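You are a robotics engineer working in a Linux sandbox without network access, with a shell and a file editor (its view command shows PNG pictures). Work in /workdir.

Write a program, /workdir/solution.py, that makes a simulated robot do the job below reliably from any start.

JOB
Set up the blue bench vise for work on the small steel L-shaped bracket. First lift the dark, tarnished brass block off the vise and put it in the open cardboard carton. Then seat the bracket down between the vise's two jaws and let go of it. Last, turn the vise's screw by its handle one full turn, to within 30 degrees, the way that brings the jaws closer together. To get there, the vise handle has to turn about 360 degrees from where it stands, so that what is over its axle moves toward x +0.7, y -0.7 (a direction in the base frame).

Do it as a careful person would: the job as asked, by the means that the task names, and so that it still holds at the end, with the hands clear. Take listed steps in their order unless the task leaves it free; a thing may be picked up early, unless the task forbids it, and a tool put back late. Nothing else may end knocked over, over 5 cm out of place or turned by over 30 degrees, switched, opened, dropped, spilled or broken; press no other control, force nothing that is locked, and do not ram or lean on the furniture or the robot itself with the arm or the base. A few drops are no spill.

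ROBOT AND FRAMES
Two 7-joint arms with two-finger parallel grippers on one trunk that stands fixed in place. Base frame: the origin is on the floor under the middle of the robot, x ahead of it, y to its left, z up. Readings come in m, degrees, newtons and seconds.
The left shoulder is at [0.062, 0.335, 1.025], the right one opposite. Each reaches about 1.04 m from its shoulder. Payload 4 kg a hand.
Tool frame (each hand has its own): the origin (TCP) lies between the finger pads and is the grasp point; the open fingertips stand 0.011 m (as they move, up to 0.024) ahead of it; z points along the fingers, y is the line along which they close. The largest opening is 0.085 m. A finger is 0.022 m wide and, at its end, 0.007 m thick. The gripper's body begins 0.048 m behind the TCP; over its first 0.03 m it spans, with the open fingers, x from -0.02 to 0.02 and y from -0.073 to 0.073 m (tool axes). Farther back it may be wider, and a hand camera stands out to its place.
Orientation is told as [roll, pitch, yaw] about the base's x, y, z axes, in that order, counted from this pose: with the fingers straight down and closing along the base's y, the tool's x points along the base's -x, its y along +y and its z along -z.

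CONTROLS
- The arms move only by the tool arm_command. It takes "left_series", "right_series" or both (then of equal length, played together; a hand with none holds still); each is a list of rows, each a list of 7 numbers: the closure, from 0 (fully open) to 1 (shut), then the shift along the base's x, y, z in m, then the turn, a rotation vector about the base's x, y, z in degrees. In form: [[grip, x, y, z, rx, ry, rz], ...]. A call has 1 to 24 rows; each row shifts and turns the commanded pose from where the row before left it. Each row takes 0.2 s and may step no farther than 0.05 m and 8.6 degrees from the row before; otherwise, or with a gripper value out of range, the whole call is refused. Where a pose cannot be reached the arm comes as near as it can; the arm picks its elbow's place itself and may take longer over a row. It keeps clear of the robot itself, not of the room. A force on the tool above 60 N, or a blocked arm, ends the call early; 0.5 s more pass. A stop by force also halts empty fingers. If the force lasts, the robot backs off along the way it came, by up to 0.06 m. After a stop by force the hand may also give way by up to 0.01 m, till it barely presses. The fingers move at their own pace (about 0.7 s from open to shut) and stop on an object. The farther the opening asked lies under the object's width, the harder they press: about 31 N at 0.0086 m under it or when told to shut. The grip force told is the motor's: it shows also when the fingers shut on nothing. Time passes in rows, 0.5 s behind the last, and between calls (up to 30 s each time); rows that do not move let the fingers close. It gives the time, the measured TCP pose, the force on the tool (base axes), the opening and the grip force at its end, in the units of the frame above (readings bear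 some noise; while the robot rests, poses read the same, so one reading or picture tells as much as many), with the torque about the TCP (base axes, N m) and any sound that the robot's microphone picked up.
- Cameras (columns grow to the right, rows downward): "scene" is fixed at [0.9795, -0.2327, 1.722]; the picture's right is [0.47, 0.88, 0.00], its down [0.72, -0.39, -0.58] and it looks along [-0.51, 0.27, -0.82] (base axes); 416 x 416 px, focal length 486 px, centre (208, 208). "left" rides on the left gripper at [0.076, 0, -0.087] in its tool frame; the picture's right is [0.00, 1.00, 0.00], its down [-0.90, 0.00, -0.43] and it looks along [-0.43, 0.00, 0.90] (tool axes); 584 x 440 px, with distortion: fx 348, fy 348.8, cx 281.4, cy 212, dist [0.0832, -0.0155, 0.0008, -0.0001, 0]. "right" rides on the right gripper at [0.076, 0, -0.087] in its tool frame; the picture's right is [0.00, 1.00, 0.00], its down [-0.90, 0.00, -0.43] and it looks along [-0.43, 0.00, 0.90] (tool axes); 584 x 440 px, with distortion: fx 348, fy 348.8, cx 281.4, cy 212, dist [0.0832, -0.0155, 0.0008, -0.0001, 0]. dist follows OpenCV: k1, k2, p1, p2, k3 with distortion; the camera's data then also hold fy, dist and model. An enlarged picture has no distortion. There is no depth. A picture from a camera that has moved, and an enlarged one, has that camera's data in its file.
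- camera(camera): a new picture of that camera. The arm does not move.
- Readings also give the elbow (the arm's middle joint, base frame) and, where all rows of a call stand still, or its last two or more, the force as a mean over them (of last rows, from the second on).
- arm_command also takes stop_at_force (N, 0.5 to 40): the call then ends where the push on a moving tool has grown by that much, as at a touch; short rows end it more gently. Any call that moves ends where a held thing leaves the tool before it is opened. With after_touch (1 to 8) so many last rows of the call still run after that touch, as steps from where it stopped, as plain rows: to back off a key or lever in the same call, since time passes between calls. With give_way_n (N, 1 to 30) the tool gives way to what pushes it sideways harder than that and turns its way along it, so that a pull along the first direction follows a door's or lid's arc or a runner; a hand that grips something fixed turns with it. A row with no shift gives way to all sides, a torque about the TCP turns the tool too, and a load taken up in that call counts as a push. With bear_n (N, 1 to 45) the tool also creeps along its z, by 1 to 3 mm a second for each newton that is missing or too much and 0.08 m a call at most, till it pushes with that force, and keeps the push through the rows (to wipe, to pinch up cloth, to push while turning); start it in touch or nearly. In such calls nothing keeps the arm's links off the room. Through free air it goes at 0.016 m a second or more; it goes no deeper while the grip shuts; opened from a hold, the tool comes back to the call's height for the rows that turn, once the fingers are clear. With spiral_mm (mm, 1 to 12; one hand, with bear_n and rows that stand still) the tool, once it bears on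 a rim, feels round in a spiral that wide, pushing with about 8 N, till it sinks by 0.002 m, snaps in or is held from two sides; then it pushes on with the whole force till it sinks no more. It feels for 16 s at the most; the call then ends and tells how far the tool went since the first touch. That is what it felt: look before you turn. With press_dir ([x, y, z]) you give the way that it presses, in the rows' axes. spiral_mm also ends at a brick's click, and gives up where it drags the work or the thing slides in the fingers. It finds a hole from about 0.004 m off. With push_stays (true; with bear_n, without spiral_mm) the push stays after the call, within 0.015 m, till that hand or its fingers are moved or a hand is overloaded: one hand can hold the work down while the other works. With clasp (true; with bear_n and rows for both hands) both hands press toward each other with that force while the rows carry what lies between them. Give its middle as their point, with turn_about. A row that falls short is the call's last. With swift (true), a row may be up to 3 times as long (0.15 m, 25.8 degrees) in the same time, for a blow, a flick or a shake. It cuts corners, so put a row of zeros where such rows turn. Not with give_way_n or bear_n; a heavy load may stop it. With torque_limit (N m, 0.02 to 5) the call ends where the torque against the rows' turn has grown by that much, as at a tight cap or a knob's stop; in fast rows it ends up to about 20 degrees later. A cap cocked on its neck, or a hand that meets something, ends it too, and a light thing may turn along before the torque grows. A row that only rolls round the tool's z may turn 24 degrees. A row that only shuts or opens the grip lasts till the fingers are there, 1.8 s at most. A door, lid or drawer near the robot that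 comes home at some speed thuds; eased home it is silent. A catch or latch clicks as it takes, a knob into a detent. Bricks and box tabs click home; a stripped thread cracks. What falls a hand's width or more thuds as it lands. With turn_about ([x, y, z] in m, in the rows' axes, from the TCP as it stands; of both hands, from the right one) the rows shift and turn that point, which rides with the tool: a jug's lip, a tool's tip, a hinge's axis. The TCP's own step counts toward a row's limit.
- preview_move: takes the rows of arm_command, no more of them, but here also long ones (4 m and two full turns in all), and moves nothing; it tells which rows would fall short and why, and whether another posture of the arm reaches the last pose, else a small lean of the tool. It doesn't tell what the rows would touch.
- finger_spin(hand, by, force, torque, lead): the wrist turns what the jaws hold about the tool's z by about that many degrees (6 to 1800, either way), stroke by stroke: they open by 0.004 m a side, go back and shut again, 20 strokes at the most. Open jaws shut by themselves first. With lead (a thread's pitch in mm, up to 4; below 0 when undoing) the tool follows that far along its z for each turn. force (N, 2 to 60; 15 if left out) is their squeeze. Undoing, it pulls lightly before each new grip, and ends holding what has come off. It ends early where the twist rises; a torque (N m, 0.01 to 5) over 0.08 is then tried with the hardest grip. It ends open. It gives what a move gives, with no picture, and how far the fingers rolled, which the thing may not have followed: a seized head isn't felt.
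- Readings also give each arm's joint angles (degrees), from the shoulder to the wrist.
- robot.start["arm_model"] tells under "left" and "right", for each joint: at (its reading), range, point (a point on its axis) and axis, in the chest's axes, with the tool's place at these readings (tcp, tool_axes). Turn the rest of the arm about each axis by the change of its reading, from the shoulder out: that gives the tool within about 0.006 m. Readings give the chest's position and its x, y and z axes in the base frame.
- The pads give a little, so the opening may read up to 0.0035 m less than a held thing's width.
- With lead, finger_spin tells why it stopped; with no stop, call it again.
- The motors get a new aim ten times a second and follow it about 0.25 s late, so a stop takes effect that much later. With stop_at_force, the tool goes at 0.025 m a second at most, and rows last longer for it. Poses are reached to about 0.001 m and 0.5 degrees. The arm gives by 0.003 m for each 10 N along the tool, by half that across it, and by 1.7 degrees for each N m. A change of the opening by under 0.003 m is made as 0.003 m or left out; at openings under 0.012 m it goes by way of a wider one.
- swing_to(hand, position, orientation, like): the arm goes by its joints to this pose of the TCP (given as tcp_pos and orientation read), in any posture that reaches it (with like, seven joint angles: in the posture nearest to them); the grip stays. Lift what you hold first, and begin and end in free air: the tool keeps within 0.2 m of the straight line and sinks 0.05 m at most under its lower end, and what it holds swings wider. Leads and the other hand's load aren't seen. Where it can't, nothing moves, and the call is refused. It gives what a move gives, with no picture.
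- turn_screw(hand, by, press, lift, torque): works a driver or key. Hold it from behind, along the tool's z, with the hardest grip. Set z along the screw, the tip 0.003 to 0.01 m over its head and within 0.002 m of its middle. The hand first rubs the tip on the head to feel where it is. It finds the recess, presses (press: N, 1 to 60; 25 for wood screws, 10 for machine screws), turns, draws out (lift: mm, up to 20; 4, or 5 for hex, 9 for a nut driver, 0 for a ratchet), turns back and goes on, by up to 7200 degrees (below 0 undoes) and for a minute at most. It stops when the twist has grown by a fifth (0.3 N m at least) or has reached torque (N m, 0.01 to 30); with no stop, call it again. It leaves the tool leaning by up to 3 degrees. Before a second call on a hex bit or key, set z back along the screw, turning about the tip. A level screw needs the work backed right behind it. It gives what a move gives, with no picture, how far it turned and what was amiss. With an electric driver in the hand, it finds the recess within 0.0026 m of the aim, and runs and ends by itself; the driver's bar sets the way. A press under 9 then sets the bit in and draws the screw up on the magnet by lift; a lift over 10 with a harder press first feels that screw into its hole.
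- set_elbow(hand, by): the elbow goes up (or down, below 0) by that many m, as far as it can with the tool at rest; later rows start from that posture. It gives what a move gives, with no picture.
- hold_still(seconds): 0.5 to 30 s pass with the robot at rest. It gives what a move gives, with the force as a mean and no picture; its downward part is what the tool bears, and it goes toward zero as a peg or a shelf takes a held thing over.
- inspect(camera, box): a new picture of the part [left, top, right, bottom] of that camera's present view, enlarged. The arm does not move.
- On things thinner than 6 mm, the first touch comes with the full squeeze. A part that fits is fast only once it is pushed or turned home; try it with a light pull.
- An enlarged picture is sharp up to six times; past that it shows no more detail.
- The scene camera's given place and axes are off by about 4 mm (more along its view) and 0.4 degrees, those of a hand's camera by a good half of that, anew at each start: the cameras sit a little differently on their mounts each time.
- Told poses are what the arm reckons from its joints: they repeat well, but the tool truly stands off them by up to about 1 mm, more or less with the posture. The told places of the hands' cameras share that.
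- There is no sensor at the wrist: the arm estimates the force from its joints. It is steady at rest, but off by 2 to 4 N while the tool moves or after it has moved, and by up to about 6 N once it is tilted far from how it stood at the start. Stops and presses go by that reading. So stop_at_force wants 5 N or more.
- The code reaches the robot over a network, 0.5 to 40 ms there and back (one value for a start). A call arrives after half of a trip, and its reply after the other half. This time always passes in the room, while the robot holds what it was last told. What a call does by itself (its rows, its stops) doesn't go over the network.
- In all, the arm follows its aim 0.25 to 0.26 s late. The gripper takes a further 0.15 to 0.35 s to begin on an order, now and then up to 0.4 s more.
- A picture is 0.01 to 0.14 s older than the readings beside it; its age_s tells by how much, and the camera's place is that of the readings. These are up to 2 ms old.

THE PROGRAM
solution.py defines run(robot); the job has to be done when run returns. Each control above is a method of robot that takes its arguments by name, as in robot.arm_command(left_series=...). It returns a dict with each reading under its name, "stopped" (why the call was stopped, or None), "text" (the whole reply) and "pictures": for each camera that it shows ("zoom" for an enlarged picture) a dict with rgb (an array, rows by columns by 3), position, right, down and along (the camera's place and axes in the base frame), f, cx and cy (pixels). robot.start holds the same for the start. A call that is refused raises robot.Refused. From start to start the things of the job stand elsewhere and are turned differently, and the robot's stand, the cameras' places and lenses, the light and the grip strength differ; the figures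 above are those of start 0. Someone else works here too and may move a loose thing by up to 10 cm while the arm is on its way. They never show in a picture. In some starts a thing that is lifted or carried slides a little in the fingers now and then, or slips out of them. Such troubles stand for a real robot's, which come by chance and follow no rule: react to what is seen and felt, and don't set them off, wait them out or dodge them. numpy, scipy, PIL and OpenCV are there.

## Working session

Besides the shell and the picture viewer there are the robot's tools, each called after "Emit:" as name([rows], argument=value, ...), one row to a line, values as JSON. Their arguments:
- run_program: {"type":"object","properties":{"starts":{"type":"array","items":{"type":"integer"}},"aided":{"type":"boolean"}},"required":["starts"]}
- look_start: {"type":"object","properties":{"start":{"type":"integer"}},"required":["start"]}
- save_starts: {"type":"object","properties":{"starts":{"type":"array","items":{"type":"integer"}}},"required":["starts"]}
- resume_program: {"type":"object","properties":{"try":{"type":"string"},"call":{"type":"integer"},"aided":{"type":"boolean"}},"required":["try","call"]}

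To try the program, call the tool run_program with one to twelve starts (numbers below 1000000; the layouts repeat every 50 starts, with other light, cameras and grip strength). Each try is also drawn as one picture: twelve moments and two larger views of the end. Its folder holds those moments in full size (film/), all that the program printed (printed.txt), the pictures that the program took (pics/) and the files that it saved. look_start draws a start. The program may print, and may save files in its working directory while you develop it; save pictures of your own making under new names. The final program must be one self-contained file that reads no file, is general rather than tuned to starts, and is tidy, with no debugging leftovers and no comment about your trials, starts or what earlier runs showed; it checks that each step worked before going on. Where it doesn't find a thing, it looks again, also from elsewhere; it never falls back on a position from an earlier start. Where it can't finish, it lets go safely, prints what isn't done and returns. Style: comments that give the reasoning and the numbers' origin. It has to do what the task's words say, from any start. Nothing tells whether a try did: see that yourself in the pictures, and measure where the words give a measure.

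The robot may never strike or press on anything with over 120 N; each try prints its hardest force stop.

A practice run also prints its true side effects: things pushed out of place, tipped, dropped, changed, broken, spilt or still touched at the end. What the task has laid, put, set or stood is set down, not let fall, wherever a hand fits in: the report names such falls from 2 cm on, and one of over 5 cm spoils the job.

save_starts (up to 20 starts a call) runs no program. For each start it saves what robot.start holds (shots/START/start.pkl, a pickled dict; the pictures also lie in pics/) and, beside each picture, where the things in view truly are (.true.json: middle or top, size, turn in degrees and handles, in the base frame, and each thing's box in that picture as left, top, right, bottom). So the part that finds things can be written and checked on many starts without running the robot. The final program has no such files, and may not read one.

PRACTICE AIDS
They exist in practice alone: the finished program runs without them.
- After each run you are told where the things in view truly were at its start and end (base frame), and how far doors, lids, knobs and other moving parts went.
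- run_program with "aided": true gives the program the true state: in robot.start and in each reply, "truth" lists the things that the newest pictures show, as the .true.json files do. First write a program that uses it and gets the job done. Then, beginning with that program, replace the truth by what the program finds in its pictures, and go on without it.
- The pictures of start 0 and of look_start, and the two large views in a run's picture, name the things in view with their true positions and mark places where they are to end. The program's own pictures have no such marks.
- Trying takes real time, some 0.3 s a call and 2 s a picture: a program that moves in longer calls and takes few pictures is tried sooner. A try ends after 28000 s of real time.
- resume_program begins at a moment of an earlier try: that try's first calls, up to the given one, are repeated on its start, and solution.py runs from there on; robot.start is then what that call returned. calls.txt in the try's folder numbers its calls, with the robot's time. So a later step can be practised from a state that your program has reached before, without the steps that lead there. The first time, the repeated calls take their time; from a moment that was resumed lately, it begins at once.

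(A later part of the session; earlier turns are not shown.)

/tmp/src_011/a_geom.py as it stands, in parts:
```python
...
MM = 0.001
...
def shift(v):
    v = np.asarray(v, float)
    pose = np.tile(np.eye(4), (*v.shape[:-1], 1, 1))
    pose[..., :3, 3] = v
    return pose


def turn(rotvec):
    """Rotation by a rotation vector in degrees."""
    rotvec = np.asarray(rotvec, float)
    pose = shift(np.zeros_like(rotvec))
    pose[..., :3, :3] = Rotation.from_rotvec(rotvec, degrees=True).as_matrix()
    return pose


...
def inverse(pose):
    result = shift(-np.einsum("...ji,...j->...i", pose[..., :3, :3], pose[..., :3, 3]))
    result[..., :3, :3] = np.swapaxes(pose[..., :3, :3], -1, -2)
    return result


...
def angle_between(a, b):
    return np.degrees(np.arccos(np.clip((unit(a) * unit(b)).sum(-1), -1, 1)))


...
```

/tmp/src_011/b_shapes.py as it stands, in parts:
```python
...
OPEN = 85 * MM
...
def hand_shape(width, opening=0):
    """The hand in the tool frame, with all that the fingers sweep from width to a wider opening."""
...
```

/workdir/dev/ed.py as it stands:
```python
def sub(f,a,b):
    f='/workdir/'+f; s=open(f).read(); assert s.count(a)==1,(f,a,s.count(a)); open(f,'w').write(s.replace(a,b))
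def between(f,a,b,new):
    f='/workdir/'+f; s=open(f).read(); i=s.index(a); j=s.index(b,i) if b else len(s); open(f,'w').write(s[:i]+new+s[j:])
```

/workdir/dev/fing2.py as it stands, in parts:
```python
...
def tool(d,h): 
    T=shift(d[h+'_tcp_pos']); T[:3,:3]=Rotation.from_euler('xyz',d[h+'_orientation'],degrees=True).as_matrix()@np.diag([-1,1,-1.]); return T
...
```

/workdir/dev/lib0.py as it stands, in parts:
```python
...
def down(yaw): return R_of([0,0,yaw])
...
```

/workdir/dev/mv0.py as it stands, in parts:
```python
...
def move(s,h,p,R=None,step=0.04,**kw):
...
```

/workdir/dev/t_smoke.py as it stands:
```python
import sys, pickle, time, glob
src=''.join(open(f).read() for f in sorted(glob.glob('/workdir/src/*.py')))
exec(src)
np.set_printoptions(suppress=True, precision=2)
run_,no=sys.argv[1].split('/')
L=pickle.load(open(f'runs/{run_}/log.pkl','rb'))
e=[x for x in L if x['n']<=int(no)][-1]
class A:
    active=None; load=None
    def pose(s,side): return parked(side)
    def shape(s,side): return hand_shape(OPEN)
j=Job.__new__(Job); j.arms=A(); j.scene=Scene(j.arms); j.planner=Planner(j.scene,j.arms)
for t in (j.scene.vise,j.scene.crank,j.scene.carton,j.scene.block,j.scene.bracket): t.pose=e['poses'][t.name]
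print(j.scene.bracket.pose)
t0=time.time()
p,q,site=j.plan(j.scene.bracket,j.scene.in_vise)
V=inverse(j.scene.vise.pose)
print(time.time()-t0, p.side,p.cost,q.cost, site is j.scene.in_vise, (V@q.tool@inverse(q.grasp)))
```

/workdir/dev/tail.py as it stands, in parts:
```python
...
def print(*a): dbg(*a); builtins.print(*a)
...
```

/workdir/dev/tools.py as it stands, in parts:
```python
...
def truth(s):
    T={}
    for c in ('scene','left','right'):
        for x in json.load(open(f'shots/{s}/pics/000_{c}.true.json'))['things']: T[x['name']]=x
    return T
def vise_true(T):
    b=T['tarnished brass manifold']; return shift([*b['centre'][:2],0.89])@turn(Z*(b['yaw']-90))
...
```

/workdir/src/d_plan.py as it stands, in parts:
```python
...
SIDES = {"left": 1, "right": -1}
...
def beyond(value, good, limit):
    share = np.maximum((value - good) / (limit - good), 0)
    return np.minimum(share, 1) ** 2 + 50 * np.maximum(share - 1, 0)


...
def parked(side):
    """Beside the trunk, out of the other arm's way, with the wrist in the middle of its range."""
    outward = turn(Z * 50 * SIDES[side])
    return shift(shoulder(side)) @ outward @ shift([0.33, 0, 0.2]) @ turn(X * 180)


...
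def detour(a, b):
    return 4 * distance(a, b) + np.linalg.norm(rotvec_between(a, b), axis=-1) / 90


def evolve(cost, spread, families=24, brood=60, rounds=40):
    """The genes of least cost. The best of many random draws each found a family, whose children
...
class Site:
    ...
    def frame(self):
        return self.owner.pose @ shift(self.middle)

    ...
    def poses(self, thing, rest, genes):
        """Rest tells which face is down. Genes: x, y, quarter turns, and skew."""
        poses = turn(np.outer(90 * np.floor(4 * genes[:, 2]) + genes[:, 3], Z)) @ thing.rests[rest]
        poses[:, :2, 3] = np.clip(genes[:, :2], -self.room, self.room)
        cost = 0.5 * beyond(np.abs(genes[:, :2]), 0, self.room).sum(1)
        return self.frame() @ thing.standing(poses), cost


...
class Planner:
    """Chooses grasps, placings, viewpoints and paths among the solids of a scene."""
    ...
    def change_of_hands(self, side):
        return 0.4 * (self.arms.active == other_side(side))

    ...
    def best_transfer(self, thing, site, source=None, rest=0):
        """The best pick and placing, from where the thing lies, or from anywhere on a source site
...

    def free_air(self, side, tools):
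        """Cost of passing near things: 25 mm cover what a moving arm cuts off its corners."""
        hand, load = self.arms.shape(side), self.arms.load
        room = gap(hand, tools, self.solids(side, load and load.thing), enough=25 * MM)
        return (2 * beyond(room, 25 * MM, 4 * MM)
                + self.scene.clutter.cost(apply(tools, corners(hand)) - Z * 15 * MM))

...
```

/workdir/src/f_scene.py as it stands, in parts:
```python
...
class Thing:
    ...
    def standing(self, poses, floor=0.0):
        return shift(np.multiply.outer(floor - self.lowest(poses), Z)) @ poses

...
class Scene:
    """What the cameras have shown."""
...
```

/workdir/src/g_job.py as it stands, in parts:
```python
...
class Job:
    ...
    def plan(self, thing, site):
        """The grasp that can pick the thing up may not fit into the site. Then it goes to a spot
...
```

```bash
cd /workdir; export OMP_NUM_THREADS=1; cat >> dev/t_smoke.py <<'EOF'
EOF
python - <<'EOF'
s=open('/workdir/dev/t_smoke.py').read()
s=s.replace("print(j.scene.bracket.pose)","""V=inverse(j.scene.vise.pose)
print('bracket',(V@j.scene.bracket.pose)[:3,3], j.scene.bracket.pose[2,:3],'carton',(V@j.scene.carton.pose)[:3,3])
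bt=Planner.best_transfer
def spy(s,thing,site,source=None,rest=0):
    t0=time.time(); r=bt(s,thing,site,source,rest)
    print('  ', 'source' if source else 'after' if site.afterwards else 'direct', rest, r[0].side, round(r[0].hold.width*1000), 'costs %.1f %.1f'%(r[0].cost,r[1].cost), (V@r[0].tool@inverse(r[0].grasp))[:3,3], (V@r[1].tool@inverse(r[1].grasp))[:3,3], '%.0fs'%(time.time()-t0))
    return r
Planner.best_transfer=spy""")
open('/workdir/dev/t_smoke.py','w').write(s)
EOF
python dev/t_smoke.py 012_start24/50 & python dev/t_smoke.py 012_start24/59 > /tmp/o2; wait; cat /tmp/o2; sed -n 50,72p runs/012_start24/debug.txt | cut -c1-220
```

```text
bracket [-0.08  0.23  0.01] [0. 0. 1.] carton [-0.22  0.03  0.  ]
   direct 0 left 14 costs 3.2 113.1 [-0.08  0.23  0.01] [-0.    0.    0.08] 7s
   source 0 right 2 costs 3.3 2.8 [-0.13  0.12  0.01] [-0.    0.    0.08] 8s
   after 0 left 14 costs 6.4 231.8 [-0.08  0.23  0.01] [-0.22  0.16  0.02] 9s
   source 1 left 2 costs 4.4 19.4 [-0.1   0.17  0.01] [-0.01 -0.    0.09] 8s
   after 0 left 14 costs 5.9 92.1 [-0.08  0.23  0.01] [-0.22  0.16  0.02] 11s
42.528002977371216 left 5.880030766618649 92.09292160387977 False [[ 0.43 -0.89 -0.16 -0.22]
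 [ 0.48  0.38 -0.79  0.16]
 [ 0.77  0.26  0.59  0.02]
 [ 0.    0.    0.    1.  ]]
bracket [-0.08  0.23  0.01] [0. 0. 1.] carton [-0.22  0.03  0.  ]
   direct 0 left 14 costs 3.3 112.8 [-0.08  0.23  0.01] [-0.    0.    0.08] 7s
   source 0 right 2 costs 3.3 2.8 [-0.13  0.12  0.01] [-0.    0.    0.08] 8s
   after 0 left 14 costs 8.5 239.7 [-0.08  0.23  0.01] [-0.22  0.16  0.02] 10s
   source 1 left 2 costs 4.4 19.4 [-0.1   0.17  0.01] [-0.01 -0.    0.09] 9s
   after 0 left 14 costs 5.9 92.7 [-0.09  0.23  0.01] [-0.15  0.2   0.02] 11s
44.100003242492676 left 5.861959081100535 92.6726710106425 False [[ 0.29 -0.95  0.04 -0.15]
 [ 0.57  0.14 -0.81  0.2 ]
 [ 0.77  0.26  0.59  0.02]
 [ 0.    0.    0.    1.  ]]
  confirm carton True 0.67 err [ 1.  -1.3 -1.1] [0.  0.  0.2] tilt0 up [0. 0. 1.]
   #48 r n9 g0.00  t112.8 p[ 865.2   83.9 1037.2] w85.1 F[ 0.6  0.7 -0.1] q[ 23  59 -18  34  26  39 -16] e1.24  
  search bracket in #49 right 3.7s 0.83 err [ 1.8 -0.6 -1.1] [ 0.   0.  -1.1] tilt0 up [0. 0. 1.]
  search bracket in #50 right zoom 1.2s 0.95 err [ 1.6 -0.8 -1.1] [ 0.   0.  -0.4] tilt0 up [0. 0. 1.]
  plan 5s [] l w14 c32.8 lean46@26 tilt4 deep-0 | l w14 c6.1 lean61@52 tilt16 deep-0 |
  plan 5s ['source'] r w2 c3.2 lean44@61 tilt2 deep8 | r w2 c2.5 lean37@71 tilt13 deep8 |
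  plan 6s [] l w14 c0.7 lean52@26 tilt0 deep13 | l w14 c3.3 lean42@-16 tilt11 deep13 |
   #52 r n24 g0.00  t139.9 p[ 513.4 -316.9 1149.3] w85.1 F[ 1.6  0.4 -0.5] q[-24   7 -21  84  -8  71 -16] e1.44  
   #53 r n17 g0.00  t143.8 p[ 272.9 -589.8 1225.2] w85.1 F[1.2 0.4 0. ] q[-48   4   4  69  -1 106   1] e1.44  
   #55 l n24 g0.00  t150.0 p[ 555.9  298.6 1225.1] w85.1 F[-0.4  1.7 -1. ] q[-25   6 -26  75  -7  70  -9] e1.44  
   #56 l n24 g0.00  t156.1 p[959.1 146.7 998.4] w85.1 F[-1.1  2.  -1.4] q[  2  62 -24  36  18  33   5] e1.22  
   #57 l n1 g0.00  t156.8 p[971.4 144.8 981.7] w85.1 F[-1.9  0.7  0.2] q[  3  66 -24  32  18  33   6] e1.20  
  search bracket in #58 left 2.3s 0.85 err [-0.3  2.  -1.1] [0.  0.  0.3] tilt0 up [0. 0. 1.]
  search bracket in #59 left zoom 1.2s 0.97 err [-0.3  2.4 -1.1] [ 0.   0.  -0.2] tilt0 up [0. 0. 1.]
   #60 l n1 g0.62  t162.0 p[971.  145.1 978.3] w32.5 F[-1.7  2.1 -1.5] q[  3  66 -24  32  18  33   6] e1.20  
   #61 l n1 g0.62  t162.7 p[972.3 147.6 978.8] w32.5 F[-1.6  1.6 -1.9] q[  3  66 -24  32  18  33   6] e1.20  
   #62 l n13 g0.62 S7 t166.0 p[972.4 147.8 918.9] w32.5 F[-1.6  2.2 -1.5] q[  2  69 -24  38  21  25   4] e1.18  
  advance short 0.8
   #63 l n1 g1.00  t167.3 p[972.4 147.8 919.2] w14.0 F[-1.6  2.  -1.1] q[  2  69 -24  37  21  25   4] e1.18  
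   #64 l n7 g1.00 S20 t170.2 p[972.2 147.3 979.2] w14.0 F[-1.4  1.1 -1.7] q[  3  66 -26  32  20  33   5] e1.20  
  picked w14.0
   #66 l n11 g1.00 S15 t173.4 p[ 934.9  155.3 1000.9] w0.0 F[-0.5  2.4 -0.2] q[ -3  64 -35  33  17  43  24] e1.21 stopped in row 5 (left hand): the held thing left the tool; the commanded pose is now the  
Trying again: the bracket slipped out of the fingers.
```

```bash
cd /workdir; diff /tmp/src_011/d_plan.py src/d_plan.py; grep -n "def plan" -A22 /tmp/src_011/g_job.py
```

```text
17c17
<     return np.minimum(share, 1) ** 2 + 20 * np.maximum(share - 1, 0)
---
>     return np.minimum(share, 1) ** 2 + 50 * np.maximum(share - 1, 0)
86c86,87
<     place's, square to it within about skew degrees, behind walls of some height."""
---
>     place's, square to it within about skew degrees, behind walls of some height. Afterwards is a
>     pick that has to be possible once the thing lies there."""
88c89
<     def __init__(self, owner, middle, room, skew, walls):
---
>     def __init__(self, owner, middle, room, skew, walls, afterwards=None):
90c91
<         self.skew, self.walls = skew, walls
---
>         self.skew, self.walls, self.afterwards = skew, walls, afterwards
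96c97
<         return [*self.room / 2, 0, self.skew, 0]
---
>         return [*self.room / 2, 0, self.skew]
98,100c99,100
<     def poses(self, thing, genes):
<         """Genes: x, y, quarter turns, skew, and which face is down."""
<         rest = (genes[:, 4] * len(thing.rest_costs)).astype(int)
---
>     def poses(self, thing, rest, genes):
>         """Rest tells which face is down. Genes: x, y, quarter turns, and skew."""
102,103c102,103
<         poses[:, :2, 3] = genes[:, :2]
<         cost = 0.5 * beyond(np.abs(genes[:, :2]), 0, self.room).sum(1) + thing.rest_costs[rest]
---
>         poses[:, :2, 3] = np.clip(genes[:, :2], -self.room, self.room)
>         cost = 0.5 * beyond(np.abs(genes[:, :2]), 0, self.room).sum(1)
126,127c126,127
<     # Genes after those of the site: two angles of tilt, and the slant of the way out.
<     PLACE = [7, 7, 0.4]
---
>     # Genes after those of the site: which face is down, two angles of tilt, and the slant.
>     PLACE = [0, 7, 7, 0.4]
187a188,190
>         # The last look at the thing is from the start of the way in.
>         move.cost += 1.5 * hidden(place_of(move.raised() @ HAND_CAMERA),
>                                   place_of(tool @ inverse(grasp)), self.scene.others(thing))
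193c196,197
<         poses, cost = site.poses(thing, genes)
---
>         rest = (genes[:, 4] * len(thing.rest_costs)).astype(int)
>         poses, cost = site.poses(thing, rest, genes)
198c202
<         move.cost += cost + 2 * beyond(np.linalg.norm(tilt, axis=1), 0, 22)
---
>         move.cost += cost + thing.rest_costs[rest] + 2 * beyond(np.linalg.norm(tilt, axis=1), 0, 22)
200,202c204,212
<         flat_gap = gap(thing.boxes, shift(Z * 0.01) @ poses, self.solids(side, thing))
<         move.cost += beyond(flat_gap, 5 * MM, 1.5 * MM)
<         return move, poses
---
>         # Room to the walls allows for a slide in the fingers.
>         room = gap(thing.boxes, shift(Z * 12 * MM) @ poses, self.solids(side, thing), 12 * MM)
>         move.cost += 1.5 * beyond(room, 12 * MM, 1.5 * MM)
>         move.cost += self.scene.clutter.cost(apply(poses, np.r_[thing.corners, thing.corners / 3]))
>         if pick := site.afterwards:
>             grasp = np.tile(pick.grasp, (len(genes), 1, 1))
>             move.cost += self.reach_for(pick.side, thing, pick.hold, grasp, poses @ grasp,
>                                         np.zeros(len(genes))).cost
>         return move
211c221
<             return self.place(side, load.thing, load.hold, grasp, site, genes)[0]
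---
>             return self.place(side, load.thing, load.hold, grasp, site, genes)
219,221c229,231
<     def best_transfer(self, thing, site, source=None, afterwards=None):
<         """The best pick and placing, from where the thing lies or from anywhere on a source site.
<         Afterwards is a pick that has to be possible once the thing has been laid down."""
---
>     def best_transfer(self, thing, site, source=None, rest=0):
>         """The best pick and placing, from where the thing lies, or from anywhere on a source site
>         with a given face down."""
225c235
<             poses, cost = source.poses(thing, genes[:, second:]) if source else (thing.pose, 0)
---
>             poses, cost = source.poses(thing, rest, genes[:, second:]) if source else (thing.pose, 0)
227d236
<             place, laid = self.place(side, thing, hold, pick.grasp, site, genes[:, first:])
229,233c238
<             if afterwards:
<                 grasp = np.tile(afterwards.grasp, (len(genes), 1, 1))
<                 place.cost += self.reach_for(afterwards.side, thing, afterwards.hold, grasp,
<                                              laid @ grasp, np.zeros(len(genes))).cost
<             return pick, place
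---
>             return pick, self.place(side, thing, hold, pick.grasp, site, genes[:, first:])
236c241
<         lying = thing.rests[0] if source else thing.pose
---
>         lying = thing.rests[rest] if source else thing.pose
185:    def plan(self, thing, site):
186-        """The grasp that can pick the thing up may not fit into the site. Then it goes to a spot
187-        on the bench first, from which either hand takes it the better way."""
188-        def cost(plan):
189-            return sum(move.cost for move in plan)
190-
191-        direct = self.planner.best_transfer(thing, site)
192-        if cost(direct) > 3.5:
193-            bench = self.scene.bench()
194-            second = self.planner.best_transfer(thing, site, source=bench)
195-            first = self.planner.best_transfer(thing, bench, afterwards=second[0])
196-            if max(cost(first), cost(second)) + 1.5 < cost(direct):
197-                return *first, bench
198-        return *direct, site
199-
200-    def in_place(self, thing, site):
201-        if self.scene.lies_in(thing, site):
202-            self.check_site(site)
203-        return self.scene.lies_in(thing, site)
204-
205-    def bring(self, thing, site):
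206-        """Look, and move the thing, until a look shows it in the site. If it only fell in there,
207-        it is taken up and set down properly."""
```

```bash
cd /workdir; ls dev shots; for f in dev/t_plan*.py; do echo "== $f"; cat $f; done 2>/dev/null | head -120
```

```text
dev:
b_plan.py
both.sh
build.sh
col.py
col2.py
data.py
ed.py
fing.py
fing2.py
fitcarton.py
fitvise.py
g_ov.py
kin0.py
lib0.py
m.png
m0.png
m1.png
m18.png
m2.png
m_block.png
m_bracket.png
m_carton.png
m_vise.png
mont.py
mv0.py
noise.py
ov.py
summ.py
summ2.py
t_ccol.py
t_cedge.py
t_crank.py
t_dbg.py
t_find.py
t_hand.py
t_kin.py
t_knob.py
t_lean.py
t_parts.py
t_plan.py
t_search.py
t_show.py
t_smoke.py
tail.py
tools.py
v_ov.py

shots:
0
1
10
11
12
13
14
15
16
17
18
19
2
20
21
22
23
24
25
26
27
28
29
3
30
31
32
33
34
4
5
6
7
8
9
== dev/t_plan.py
for f in ('src/a_geom.py','src/b_shapes.py','src/c_see.py','src/d_plan.py','dev/tools.py'): exec(open(f).read())
class Thing:
    def __init__(s,boxes,holds,rests,rc): s.boxes=boxes; s.holds=holds; s.rests=turn(rests); s.rest_costs=np.array(rc,float); s.pose=None; s.corners=corners(boxes)
    def standing(s,poses,floor=0.0):
        return shift(Z*(floor-apply(poses,s.corners)[...,2].min(-1))[...,None])@poses
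class Clut:
    def cost(s,p): return np.zeros(len(p))
class Scene:
    def solids(s,without=None):
        return [(s.V,np.vstack([VISE_BODY,VISE_SLIDE,BENCH])),(s.V@shift(AXLE),CRANK),(s.C,CARTON)]+[(t.pose,t.boxes) for t in (s.block,s.bracket) if t is not without]
def desc(m,V):
    t=inverse(V)@m.tool; z=t[:3,2]
    return f'{m.side[0]} w{m.hold.width/MM:.0f} c{m.cost:.1f} lean{angle_between(z,-Z):.0f}@{np.degrees(np.arctan2(z[1],z[0])):.0f} tilt{np.degrees(np.arccos(np.abs((m.tool@inverse(m.grasp))[2,:3]).max())):.0f}'
if os.environ.get("EV"): evolve.__defaults__=eval(os.environ["EV"])
for s in map(int,sys.argv[1:]):
    T=truth(s); sc=Scene(); sc.clutter=Clut(); sc.V=V=vise_true(T)
    c=T['empty pump carton']; sc.C=shift([*c['centre'][:2],.89])@turn(Z*c['yaw'])
    sc.block=Thing(BLOCK,BLOCK_HOLDS,[Y*0,Y*90,Y*180,Y*270],[0]*4); sc.block.pose=V@shift(Z*0.124)
    b=T['corner brace']; sc.bracket=Thing(BRACKET,BRACKET_HOLDS,[Y*0],[0]); sc.bracket.pose=shift([*b['centre'][:2],.9025])@turn(Z*b['yaw'])
    P=Planner(sc); cu=(inverse(V)@sc.C)[0,3]
    bench=Site(V@shift([cu/2,0.09,0]),(abs(cu)/2,0.08),45,0)
    for th,site in ((sc.block,Site(sc.C@shift(Z*CARTON_FLOOR),(0.04,0.02),6,0.067)),(sc.bracket,Site(V@shift(Z*BEAM_TOP),(0.006,0.012),20,0.039))):
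        t0=time.time(); a,b=P.best_transfer(th,site); print(s,desc(a,V),'|',desc(b,V),f'{time.time()-t0:.1f}s',end='')
        if a.cost+b.cost>5:
            a2,b2=P.best_transfer(th,site,bench); a1,b1=P.best_transfer(th,bench,None,a2); print('  STAGED',*[desc(m,V)+' |' for m in (a1,b1,a2,b2)],end='')
        print(flush=True)
        if th is sc.block: th.pose=sc.C@shift(Z*.017)@turn(Z*0)
```

```bash
cd /workdir; cat dev/tools.py | head -50; cat dev/b_plan.py | head -60
```

```text
import pickle,json,glob,time,os,sys
np.set_printoptions(suppress=True,linewidth=200,precision=4)
def show(view,items,s=1.0,edges=False):
    im=cv2.resize(view.rgb[:,:,::-1],None,fx=s,fy=s,interpolation=cv2.INTER_CUBIC)
    if edges:
        yy,xx=np.nonzero(view.edge_distance.reshape(view.BINS,-1,view.size[0]).min(0)==0); im[np.minimum((yy+.5)*s,im.shape[0]-1).astype(int),np.minimum((xx+.5)*s,im.shape[1]-1).astype(int)]=(255,255,0)
    for it in items:
        o,T=it[:2]
        pts,al=o.seen(view,T); pts=pts[~hidden(view.eye,apply(T,pts),it[2] if len(it)>2 else ())]
        for q in (view.project(apply(T,pts))+.5)*s-.5: cv2.circle(im,tuple(np.round(q*16).astype(int)),14,(0,0,255),-1,cv2.LINE_AA,4)
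    return im
def sheet(ims,cols,path):
    H=max(i.shape[0] for i in ims); W=max(i.shape[1] for i in ims)
    ims=[np.pad(i,((0,H-i.shape[0]),(0,W-i.shape[1]),(0,0))) for i in ims]
    while len(ims)%cols: ims.append(ims[0]*0)
    cv2.imwrite(path,np.vstack([np.hstack(ims[i:i+cols]) for i in range(0,len(ims),cols)]))
def label(im,t): cv2.putText(im,str(t),(3,14),0,0.5,(0,0,0),3); cv2.putText(im,str(t),(3,14),0,0.5,(0,255,0),1); return im
def truth(s):
    T={}
    for c in ('scene','left','right'):
        for x in json.load(open(f'shots/{s}/pics/000_{c}.true.json'))['things']: T[x['name']]=x
    return T
def vise_true(T):
    b=T['tarnished brass manifold']; return shift([*b['centre'][:2],0.89])@turn(Z*(b['yaw']-90))
def start(s): return pickle.load(open(f'shots/{s}/start.pkl','rb'))
for f in ('src/a_geom.py','src/b_shapes.py','src/c_see.py','src/d_plan.py','dev/tools.py'): exec(open(f).read())
class Thing:
    def __init__(s,boxes,holds,rests,rc): s.boxes=boxes; s.holds=holds; s.rests=turn(rests); s.rest_costs=np.array(rc,float); s.pose=None; s.corners=corners(boxes)
    def standing(s,poses,floor=0.0):
        return shift(Z*(floor-apply(poses,s.corners)[...,2].min(-1))[...,None])@poses
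class Clut:
    def cost(s,p): return np.zeros(len(p))
class Scene:
    def solids(s,without=None):
        return [(s.V,np.vstack([VISE_BODY,VISE_SLIDE,BENCH])),(s.V@shift(AXLE),CRANK),(s.C,CARTON)]+[(t.pose,t.boxes) for t in (s.block,s.bracket) if t is not without]
def desc(m,V):
    t=inverse(V)@m.tool; z=t[:3,2]
    return f'{m.side[0]} w{m.hold.width/MM:.0f} c{m.cost:.1f} lean{angle_between(z,-Z):.0f}@{np.degrees(np.arctan2(z[1],z[0])):.0f} tilt{np.degrees(np.arccos(np.abs((m.tool@inverse(m.grasp))[2,:3]).max())):.0f}'

def setup(s):
    T=truth(s); sc=Scene(); sc.clutter=Clut(); sc.V=V=vise_true(T)
    c=T['empty pump carton']; sc.C=shift([*c['centre'][:2],.89])@turn(Z*c['yaw'])
    sc.block=Thing(BLOCK,BLOCK_HOLDS[:1],[Y*0],[0]); sc.block.pose=V@shift(Z*0.124)
    b=T['corner brace']; sc.bracket=Thing(BRACKET,BRACKET_HOLDS[1:2],[Y*0],[0]); sc.bracket.pose=shift([*b['centre'][:2],.9025])@turn(Z*b['yaw'])
    cu=(inverse(V)@sc.C)[0,3]
    return sc,Planner(sc),Site(V@shift([cu/2,0.09,0]),(abs(cu)/2,0.08),45,0),Site(sc.C@shift(Z*CARTON_FLOOR),(0.04,0.02),6,0.067),Site(V@shift(Z*BEAM_TOP),(0.006,0.012),20,0.039)
class RS(dict):
    def __iter__(s): return iter(['right'])
SIDES=RS(SIDES)
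for cfg in sys.argv[1:]:
    SL,PW,KEEP,*ev=eval(cfg); evolve.__defaults__=tuple(ev); out=[]; t0=time.time()
    for s,kind in ((24,'b'),(9,'b'),(0,'b'),(24,'s'),(22,'k')):
        r=[]
        for rep in range(5):
            sc,P,bench,carton,slot=setup(s)
            if kind!='b': sc.block.pose=sc.C@shift(Z*.017)
            a,b=P.best_transfer(sc.block,carton) if kind=='b' else P.best_transfer(sc.bracket,slot,bench if kind=='s' else None)
            r.append(a.cost+b.cost)
        out.append(np.round(np.sort(r),1))
    print(cfg,f'{(time.time()-t0)/25:.2f}s',*out,flush=True)
```

```bash
cd /workdir; cat > /tmp/e2.py <<'EOF'
exec(open('dev/ed.py').read())
f='src/d_plan.py'
between(f,'''    def best_transfer(self''','''    def free_air(self''','''    def best_transfer(self, thing, site, source=None, rest=0):
        """The best pick and placing, from where the thing lies, or from anywhere on a source site
        with a given face down. The less it has to be moved and turned to get there, the better."""
        first, second = len(self.PICK), len(self.PICK) + len(site.spread() + self.PLACE)

        def transfer(genes, side, hold):
            poses = source.poses(thing, rest, genes[:, second:]) if source else thing.pose
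            pick = self.pick(side, thing, hold, poses, genes)
            place = self.place(side, thing, hold, pick.grasp, site, genes[:, first:])
            return pick.cost + place.cost + 1.5 * detour(thing.pose, poses), pick, place

        spread = self.PICK + site.spread() + self.PLACE + (source.spread() if source else [])
        lying = thing.rests[rest] if source else thing.pose
        plans = []
        for side, hold in itertools.product(SIDES, thing.holds):
            if abs(lying[2, :3] @ hold.axis) < 0.75:    # the pads can't close from top and bottom
                genes = evolve(lambda g: transfer(g, side, hold)[0], spread)
                cost, pick, place = transfer(genes, side, hold)
                plans.append((cost[0] + self.change_of_hands(side), pick.first(), place.first()))
        return min(plans, key=lambda plan: plan[0])[1:]

''')
sub(f,'''        cost = 0.5 * beyond(np.abs(genes[:, :2]), 0, self.room).sum(1)
        return self.frame() @ thing.standing(poses), cost
''','''        return self.frame() @ thing.standing(poses)
''')
sub(f,'''        poses, cost = site.poses(thing, rest, genes)
''','''        poses = site.poses(thing, rest, genes)
''')
sub(f,'''        move.cost += cost + thing.rest_costs[rest] + 2 * beyond(np.linalg.norm(tilt, axis=1), 0, 22)
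''','''        move.cost += thing.rest_costs[rest] + 0.5 * beyond(np.abs(genes[:, :2]), 0, site.room).sum(1)
        move.cost += 2 * beyond(np.linalg.norm(tilt, axis=1), 0, 22)
''')
EOF
cat dev/ed.py; cp -r src /tmp/src_012b; python /tmp/e2.py
cat > dev/t_plan.py <<'EOF'
# usage: t_plan.py up|side|block starts...
import sys, glob, os
exec(''.join(open(f).read() for f in sorted(glob.glob(os.environ.get('SRC','/workdir/src')+'/*.py')))); exec(open('dev/tools.py').read())
np.set_printoptions(suppress=True, precision=2)
class A:
    active=None; load=None
    def pose(s,side): return parked(side)
    def shape(s,side): return hand_shape(OPEN)
def desc(m,V):
    z=(inverse(V)@m.tool)[:3,2]; P=inverse(V)@m.tool@inverse(m.grasp)
    return f'{m.side[0]} w{m.hold.width/MM:.0f} c{m.cost:.1f} L{angle_between(z,-Z):.0f} ({P[0,3]:.2f},{P[1,3]:.2f}){"" if abs(P[2,0])<.7 else "side"}'
bt=Planner.best_transfer; LOGS=[]
def spy(s,thing,site,source=None,rest=0):
    r=bt(s,thing,site,source,rest); V=s.scene.vise.pose
    LOGS.append(f"     {'source' if source else 'after' if site.afterwards else 'direct'} {desc(r[0],V)} | {desc(r[1],V)}")
    return r
Planner.best_transfer=spy
kind=sys.argv[1]
for s in map(int,sys.argv[2:]):
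    j=Job.__new__(Job); j.arms=A(); sc=j.scene=Scene(j.arms); j.planner=Planner(sc,j.arms)
    T=truth(s); V=vise_true(T); sc.place(sc.vise,V); sc.clutter.heights[:]=0
    c=T['empty pump carton']; sc.place(sc.carton,shift([*c['centre'][:2],.89])@turn(Z*c['yaw']))
    b=T['corner brace']; P=shift([*b['centre'][:2],.9025])@turn(Z*(b['yaw']+180))
    rng=np.random.default_rng(s)
    if kind=='side': P=sc.bracket.standing(shift([*b['centre'][:2],0])@turn(Z*rng.uniform(0,360))@sc.bracket.rests[1],.89)
    sc.place(sc.bracket,P)
    sc.place(sc.block, V@shift(Z*.124) if kind=='block' else sc.carton.pose@shift(Z*.017)@turn(Z*90))
    t0=time.time(); LOGS.clear()
    p,q,site=j.plan(*((sc.block,sc.in_carton) if kind=='block' else (sc.bracket,sc.in_vise)))
    print(s,kind,f'dir{np.degrees(np.arctan2(V[1,0],V[0,0]))%360:.0f}','STAGED' if site.afterwards else 'direct',desc(p,V),'|',desc(q,V),f'{time.time()-t0:.0f}s')
    if len(LOGS)>1: print('\n'.join(LOGS))
    sys.stdout.flush()
EOF
export OMP_NUM_THREADS=1
(timeout 560 python dev/t_plan.py up 24 0 1 2 3 4 5 6 7 8 9 10 11 12 13 14 15 16 > /tmp/p1 2>&1 &  timeout 560 python dev/t_plan.py up 17 18 19 20 21 22 23 25 26 27 28 29 30 31 32 33 34 > /tmp/p2 2>&1; wait); cat /tmp/p1 /tmp/p2
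```

```text
def sub(f,a,b):
    f='/workdir/'+f; s=open(f).read(); assert s.count(a)==1,(f,a,s.count(a)); open(f,'w').write(s.replace(a,b))
def between(f,a,b,new):
    f='/workdir/'+f; s=open(f).read(); i=s.index(a); j=s.index(b,i) if b else len(s); open(f,'w').write(s[:i]+new+s[j:])
24 up dir315 STAGED l w14 c0.6 L54 (-0.08,0.23) | l w14 c2.0 L56 (-0.15,0.13) 40s
     direct l w14 c67.5 L46 (-0.08,0.23) | l w14 c8.5 L60 (-0.00,-0.00)
     source r w2 c3.2 L44 (-0.14,0.13) | r w2 c2.4 L36 (0.00,0.00)
     after l w14 c0.6 L54 (-0.08,0.23) | l w14 c2.0 L56 (-0.15,0.13)
     source l w2 c5.1 L37 (-0.22,0.20)side | l w2 c19.4 L69 (-0.01,0.00)
     after l w14 c8.1 L49 (-0.08,0.23) | l w14 c92.7 L54 (-0.21,0.18)side
0 up dir315 direct r w2 c0.5 L19 (-0.25,-0.01) | r w2 c0.5 L21 (-0.00,0.00) 5s
1 up dir0 direct l w2 c0.0 L4 (-0.02,0.15) | l w2 c0.0 L4 (-0.00,0.00) 6s
2 up dir315 direct r w2 c0.6 L19 (-0.18,0.03) | r w2 c0.9 L23 (-0.00,0.00) 5s
3 up dir0 direct l w2 c0.0 L0 (-0.19,0.05) | l w2 c0.0 L0 (-0.00,-0.00) 5s
4 up dir315 direct r w14 c2.6 L38 (-0.07,0.18) | r w14 c2.1 L24 (-0.00,-0.00) 5s
5 up dir315 direct r w14 c1.3 L40 (-0.22,0.09) | r w14 c4.1 L31 (0.00,0.01) 29s
     direct r w14 c1.3 L40 (-0.22,0.09) | r w14 c4.1 L31 (0.00,0.01)
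     source r w2 c1.9 L30 (-0.24,0.02) | r w2 c1.9 L33 (-0.00,0.00)
     after l w14 c0.0 L9 (-0.22,0.09) | l w14 c0.3 L9 (-0.26,0.06)
     source r w2 c4.0 L46 (-0.23,0.09)side | r w2 c5.1 L29 (-0.00,0.01)
     after l w14 c0.0 L10 (-0.22,0.09) | l w14 c0.3 L9 (-0.23,0.11)
6 up dir315 direct r w2 c1.0 L31 (-0.15,0.04) | r w2 c1.3 L26 (-0.00,0.00) 5s
7 up dir315 direct r w2 c1.7 L18 (-0.19,0.08) | r w2 c0.4 L21 (-0.00,-0.00) 5s
8 up dir0 direct l w14 c0.9 L10 (0.10,0.06) | l w14 c0.5 L10 (-0.00,-0.00) 5s
9 up dir315 direct r w2 c1.8 L41 (-0.16,0.10) | r w2 c1.8 L31 (-0.00,-0.00) 5s
10 up dir315 direct r w2 c0.9 L22 (-0.33,-0.01) | r w2 c0.8 L25 (-0.00,0.00) 4s
11 up dir315 direct r w14 c2.3 L24 (-0.21,0.12) | r w14 c1.5 L28 (-0.00,-0.00) 5s
12 up dir315 STAGED l w14 c0.3 L19 (-0.10,0.08) | l w14 c1.2 L26 (-0.09,0.13) 19s
     direct r w14 c3.9 L22 (-0.10,0.09) | r w14 c2.0 L18 (-0.00,0.00)
     source r w2 c0.7 L27 (-0.09,0.12) | r w2 c0.6 L22 (-0.00,0.00)
     after l w14 c0.3 L19 (-0.10,0.08) | l w14 c1.2 L26 (-0.09,0.13)
13 up dir315 direct r w2 c1.2 L38 (-0.23,0.13) | r w2 c1.5 L28 (-0.00,0.00) 5s
14 up dir270 direct r w2 c1.8 L16 (0.08,0.09) | r w2 c0.1 L10 (0.00,-0.00) 6s
15 up dir270 direct r w2 c0.1 L12 (-0.08,0.02) | r w2 c0.1 L9 (-0.00,0.00) 6s
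16 up dir315 STAGED l w2 c0.1 L15 (-0.50,0.04) | l w2 c0.2 L15 (-0.27,0.07) 16s
     direct l w2 c0.6 L25 (-0.50,0.04) | l w2 c4.7 L35 (-0.00,0.00)
     source r w2 c1.0 L23 (-0.35,0.02) | r w2 c1.2 L26 (-0.00,0.00)
     after l w2 c0.1 L15 (-0.50,0.04) | l w2 c0.2 L15 (-0.27,0.07)
17 up dir315 direct r w14 c1.1 L43 (-0.10,0.17) | r w14 c3.4 L28 (-0.00,0.01) 6s
18 up dir315 direct l w2 c0.3 L7 (-0.23,0.13) | l w2 c2.8 L21 (-0.00,-0.00) 6s
19 up dir315 STAGED l w2 c0.1 L26 (-0.11,0.15) | l w2 c0.2 L26 (-0.13,0.09) 21s
     direct l w2 c0.5 L27 (-0.11,0.15) | l w2 c4.7 L36 (-0.00,0.00)
     source r w2 c1.0 L31 (-0.12,0.03) | r w2 c1.1 L27 (-0.00,0.00)
     after l w2 c0.1 L26 (-0.11,0.15) | l w2 c0.2 L26 (-0.13,0.09)
20 up dir315 direct r w2 c1.2 L21 (-0.10,0.02) | r w2 c1.2 L25 (-0.00,0.00) 5s
21 up dir315 STAGED l w2 c0.4 L44 (-0.07,0.27) | l w2 c0.4 L42 (-0.19,0.10) 17s
     direct l w2 c1.5 L43 (-0.07,0.27) | l w2 c4.8 L40 (-0.00,0.00)
     source r w2 c1.0 L30 (-0.13,0.07) | r w2 c1.2 L27 (-0.00,0.00)
     after l w2 c0.4 L44 (-0.07,0.27) | l w2 c0.4 L42 (-0.19,0.10)
22 up dir315 STAGED l w2 c0.6 L50 (-0.10,0.19) | l w2 c0.5 L48 (-0.18,0.11) 28s
     direct r w2 c3.4 L54 (-0.10,0.19) | r w2 c3.0 L36 (-0.00,-0.00)
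     source r w2 c2.1 L38 (-0.15,0.10) | r w2 c1.8 L34 (-0.00,0.00)
     after l w2 c0.6 L50 (-0.10,0.19) | l w2 c0.5 L48 (-0.18,0.11)
     source r w2 c3.9 L45 (-0.16,0.06)side | r w2 c7.0 L29 (0.00,0.01)
     after l w2 c0.6 L49 (-0.10,0.19) | l w2 c1.6 L42 (-0.18,0.02)
23 up dir315 STAGED l w2 c0.1 L25 (-0.19,0.15) | l w2 c0.6 L23 (-0.30,0.06) 25s
     direct l w2 c1.5 L21 (-0.19,0.15) | l w2 c6.1 L30 (-0.00,-0.00)
     source r w2 c1.7 L38 (-0.22,0.05) | r w2 c1.8 L33 (-0.00,-0.00)
     after l w2 c0.1 L25 (-0.19,0.15) | l w2 c0.6 L23 (-0.30,0.06)
     source r w2 c4.0 L46 (-0.20,0.13)side | r w2 c6.6 L29 (-0.00,0.01)
     after l w2 c0.1 L25 (-0.19,0.15) | l w2 c0.7 L24 (-0.30,0.07)
25 up dir0 direct l w2 c0.0 L0 (-0.07,0.19) | l w2 c0.0 L0 (0.00,-0.00) 5s
26 up dir315 direct r w2 c1.4 L38 (-0.20,0.16) | r w2 c1.4 L29 (-0.00,0.00) 5s
27 up dir315 STAGED l w14 c0.2 L34 (-0.10,0.25) | l w14 c0.2 L32 (-0.12,0.11) 16s
     direct r w14 c1.5 L48 (-0.10,0.25) | r w14 c3.6 L26 (-0.00,0.00)
     source r w2 c0.6 L28 (-0.13,0.11) | r w2 c0.7 L22 (0.00,0.00)
     after l w14 c0.2 L34 (-0.10,0.25) | l w14 c0.2 L32 (-0.12,0.11)
28 up dir315 direct r w2 c0.8 L27 (-0.27,0.09) | r w2 c1.2 L26 (-0.00,0.00) 4s
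29 up dir315 direct r w2 c0.3 L16 (-0.19,0.02) | r w2 c0.2 L18 (-0.00,-0.00) 4s
30 up dir0 direct l w14 c0.1 L17 (0.06,0.24) | l w14 c0.9 L8 (-0.00,0.00) 5s
31 up dir315 direct r w14 c2.0 L23 (-0.18,0.09) | r w14 c1.5 L28 (-0.00,-0.00) 5s
32 up dir315 STAGED l w2 c0.2 L30 (-0.20,0.31) | l w2 c0.3 L28 (-0.18,0.09) 28s
     direct l w2 c1.0 L28 (-0.20,0.31) | l w2 c4.3 L26 (-0.00,-0.00)
     source r w2 c1.4 L36 (-0.15,0.09) | r w2 c1.7 L30 (-0.00,0.00)
     after l w2 c0.2 L30 (-0.20,0.31) | l w2 c0.3 L28 (-0.18,0.09)
     source l w2 c1.2 L6 (-0.23,0.14)side | l w2 c7.7 L23 (-0.00,-0.00)side
     after l w2 c1.2 L39 (-0.20,0.31) | l w2 c2.8 L41 (-0.24,0.08)side
33 up dir270 direct r w2 c0.3 L22 (-0.00,0.19) | r w2 c0.2 L15 (0.00,0.00) 5s
34 up dir315 direct r w14 c2.9 L24 (-0.07,-0.00) | r w14 c0.8 L23 (-0.00,-0.00) 6s
```

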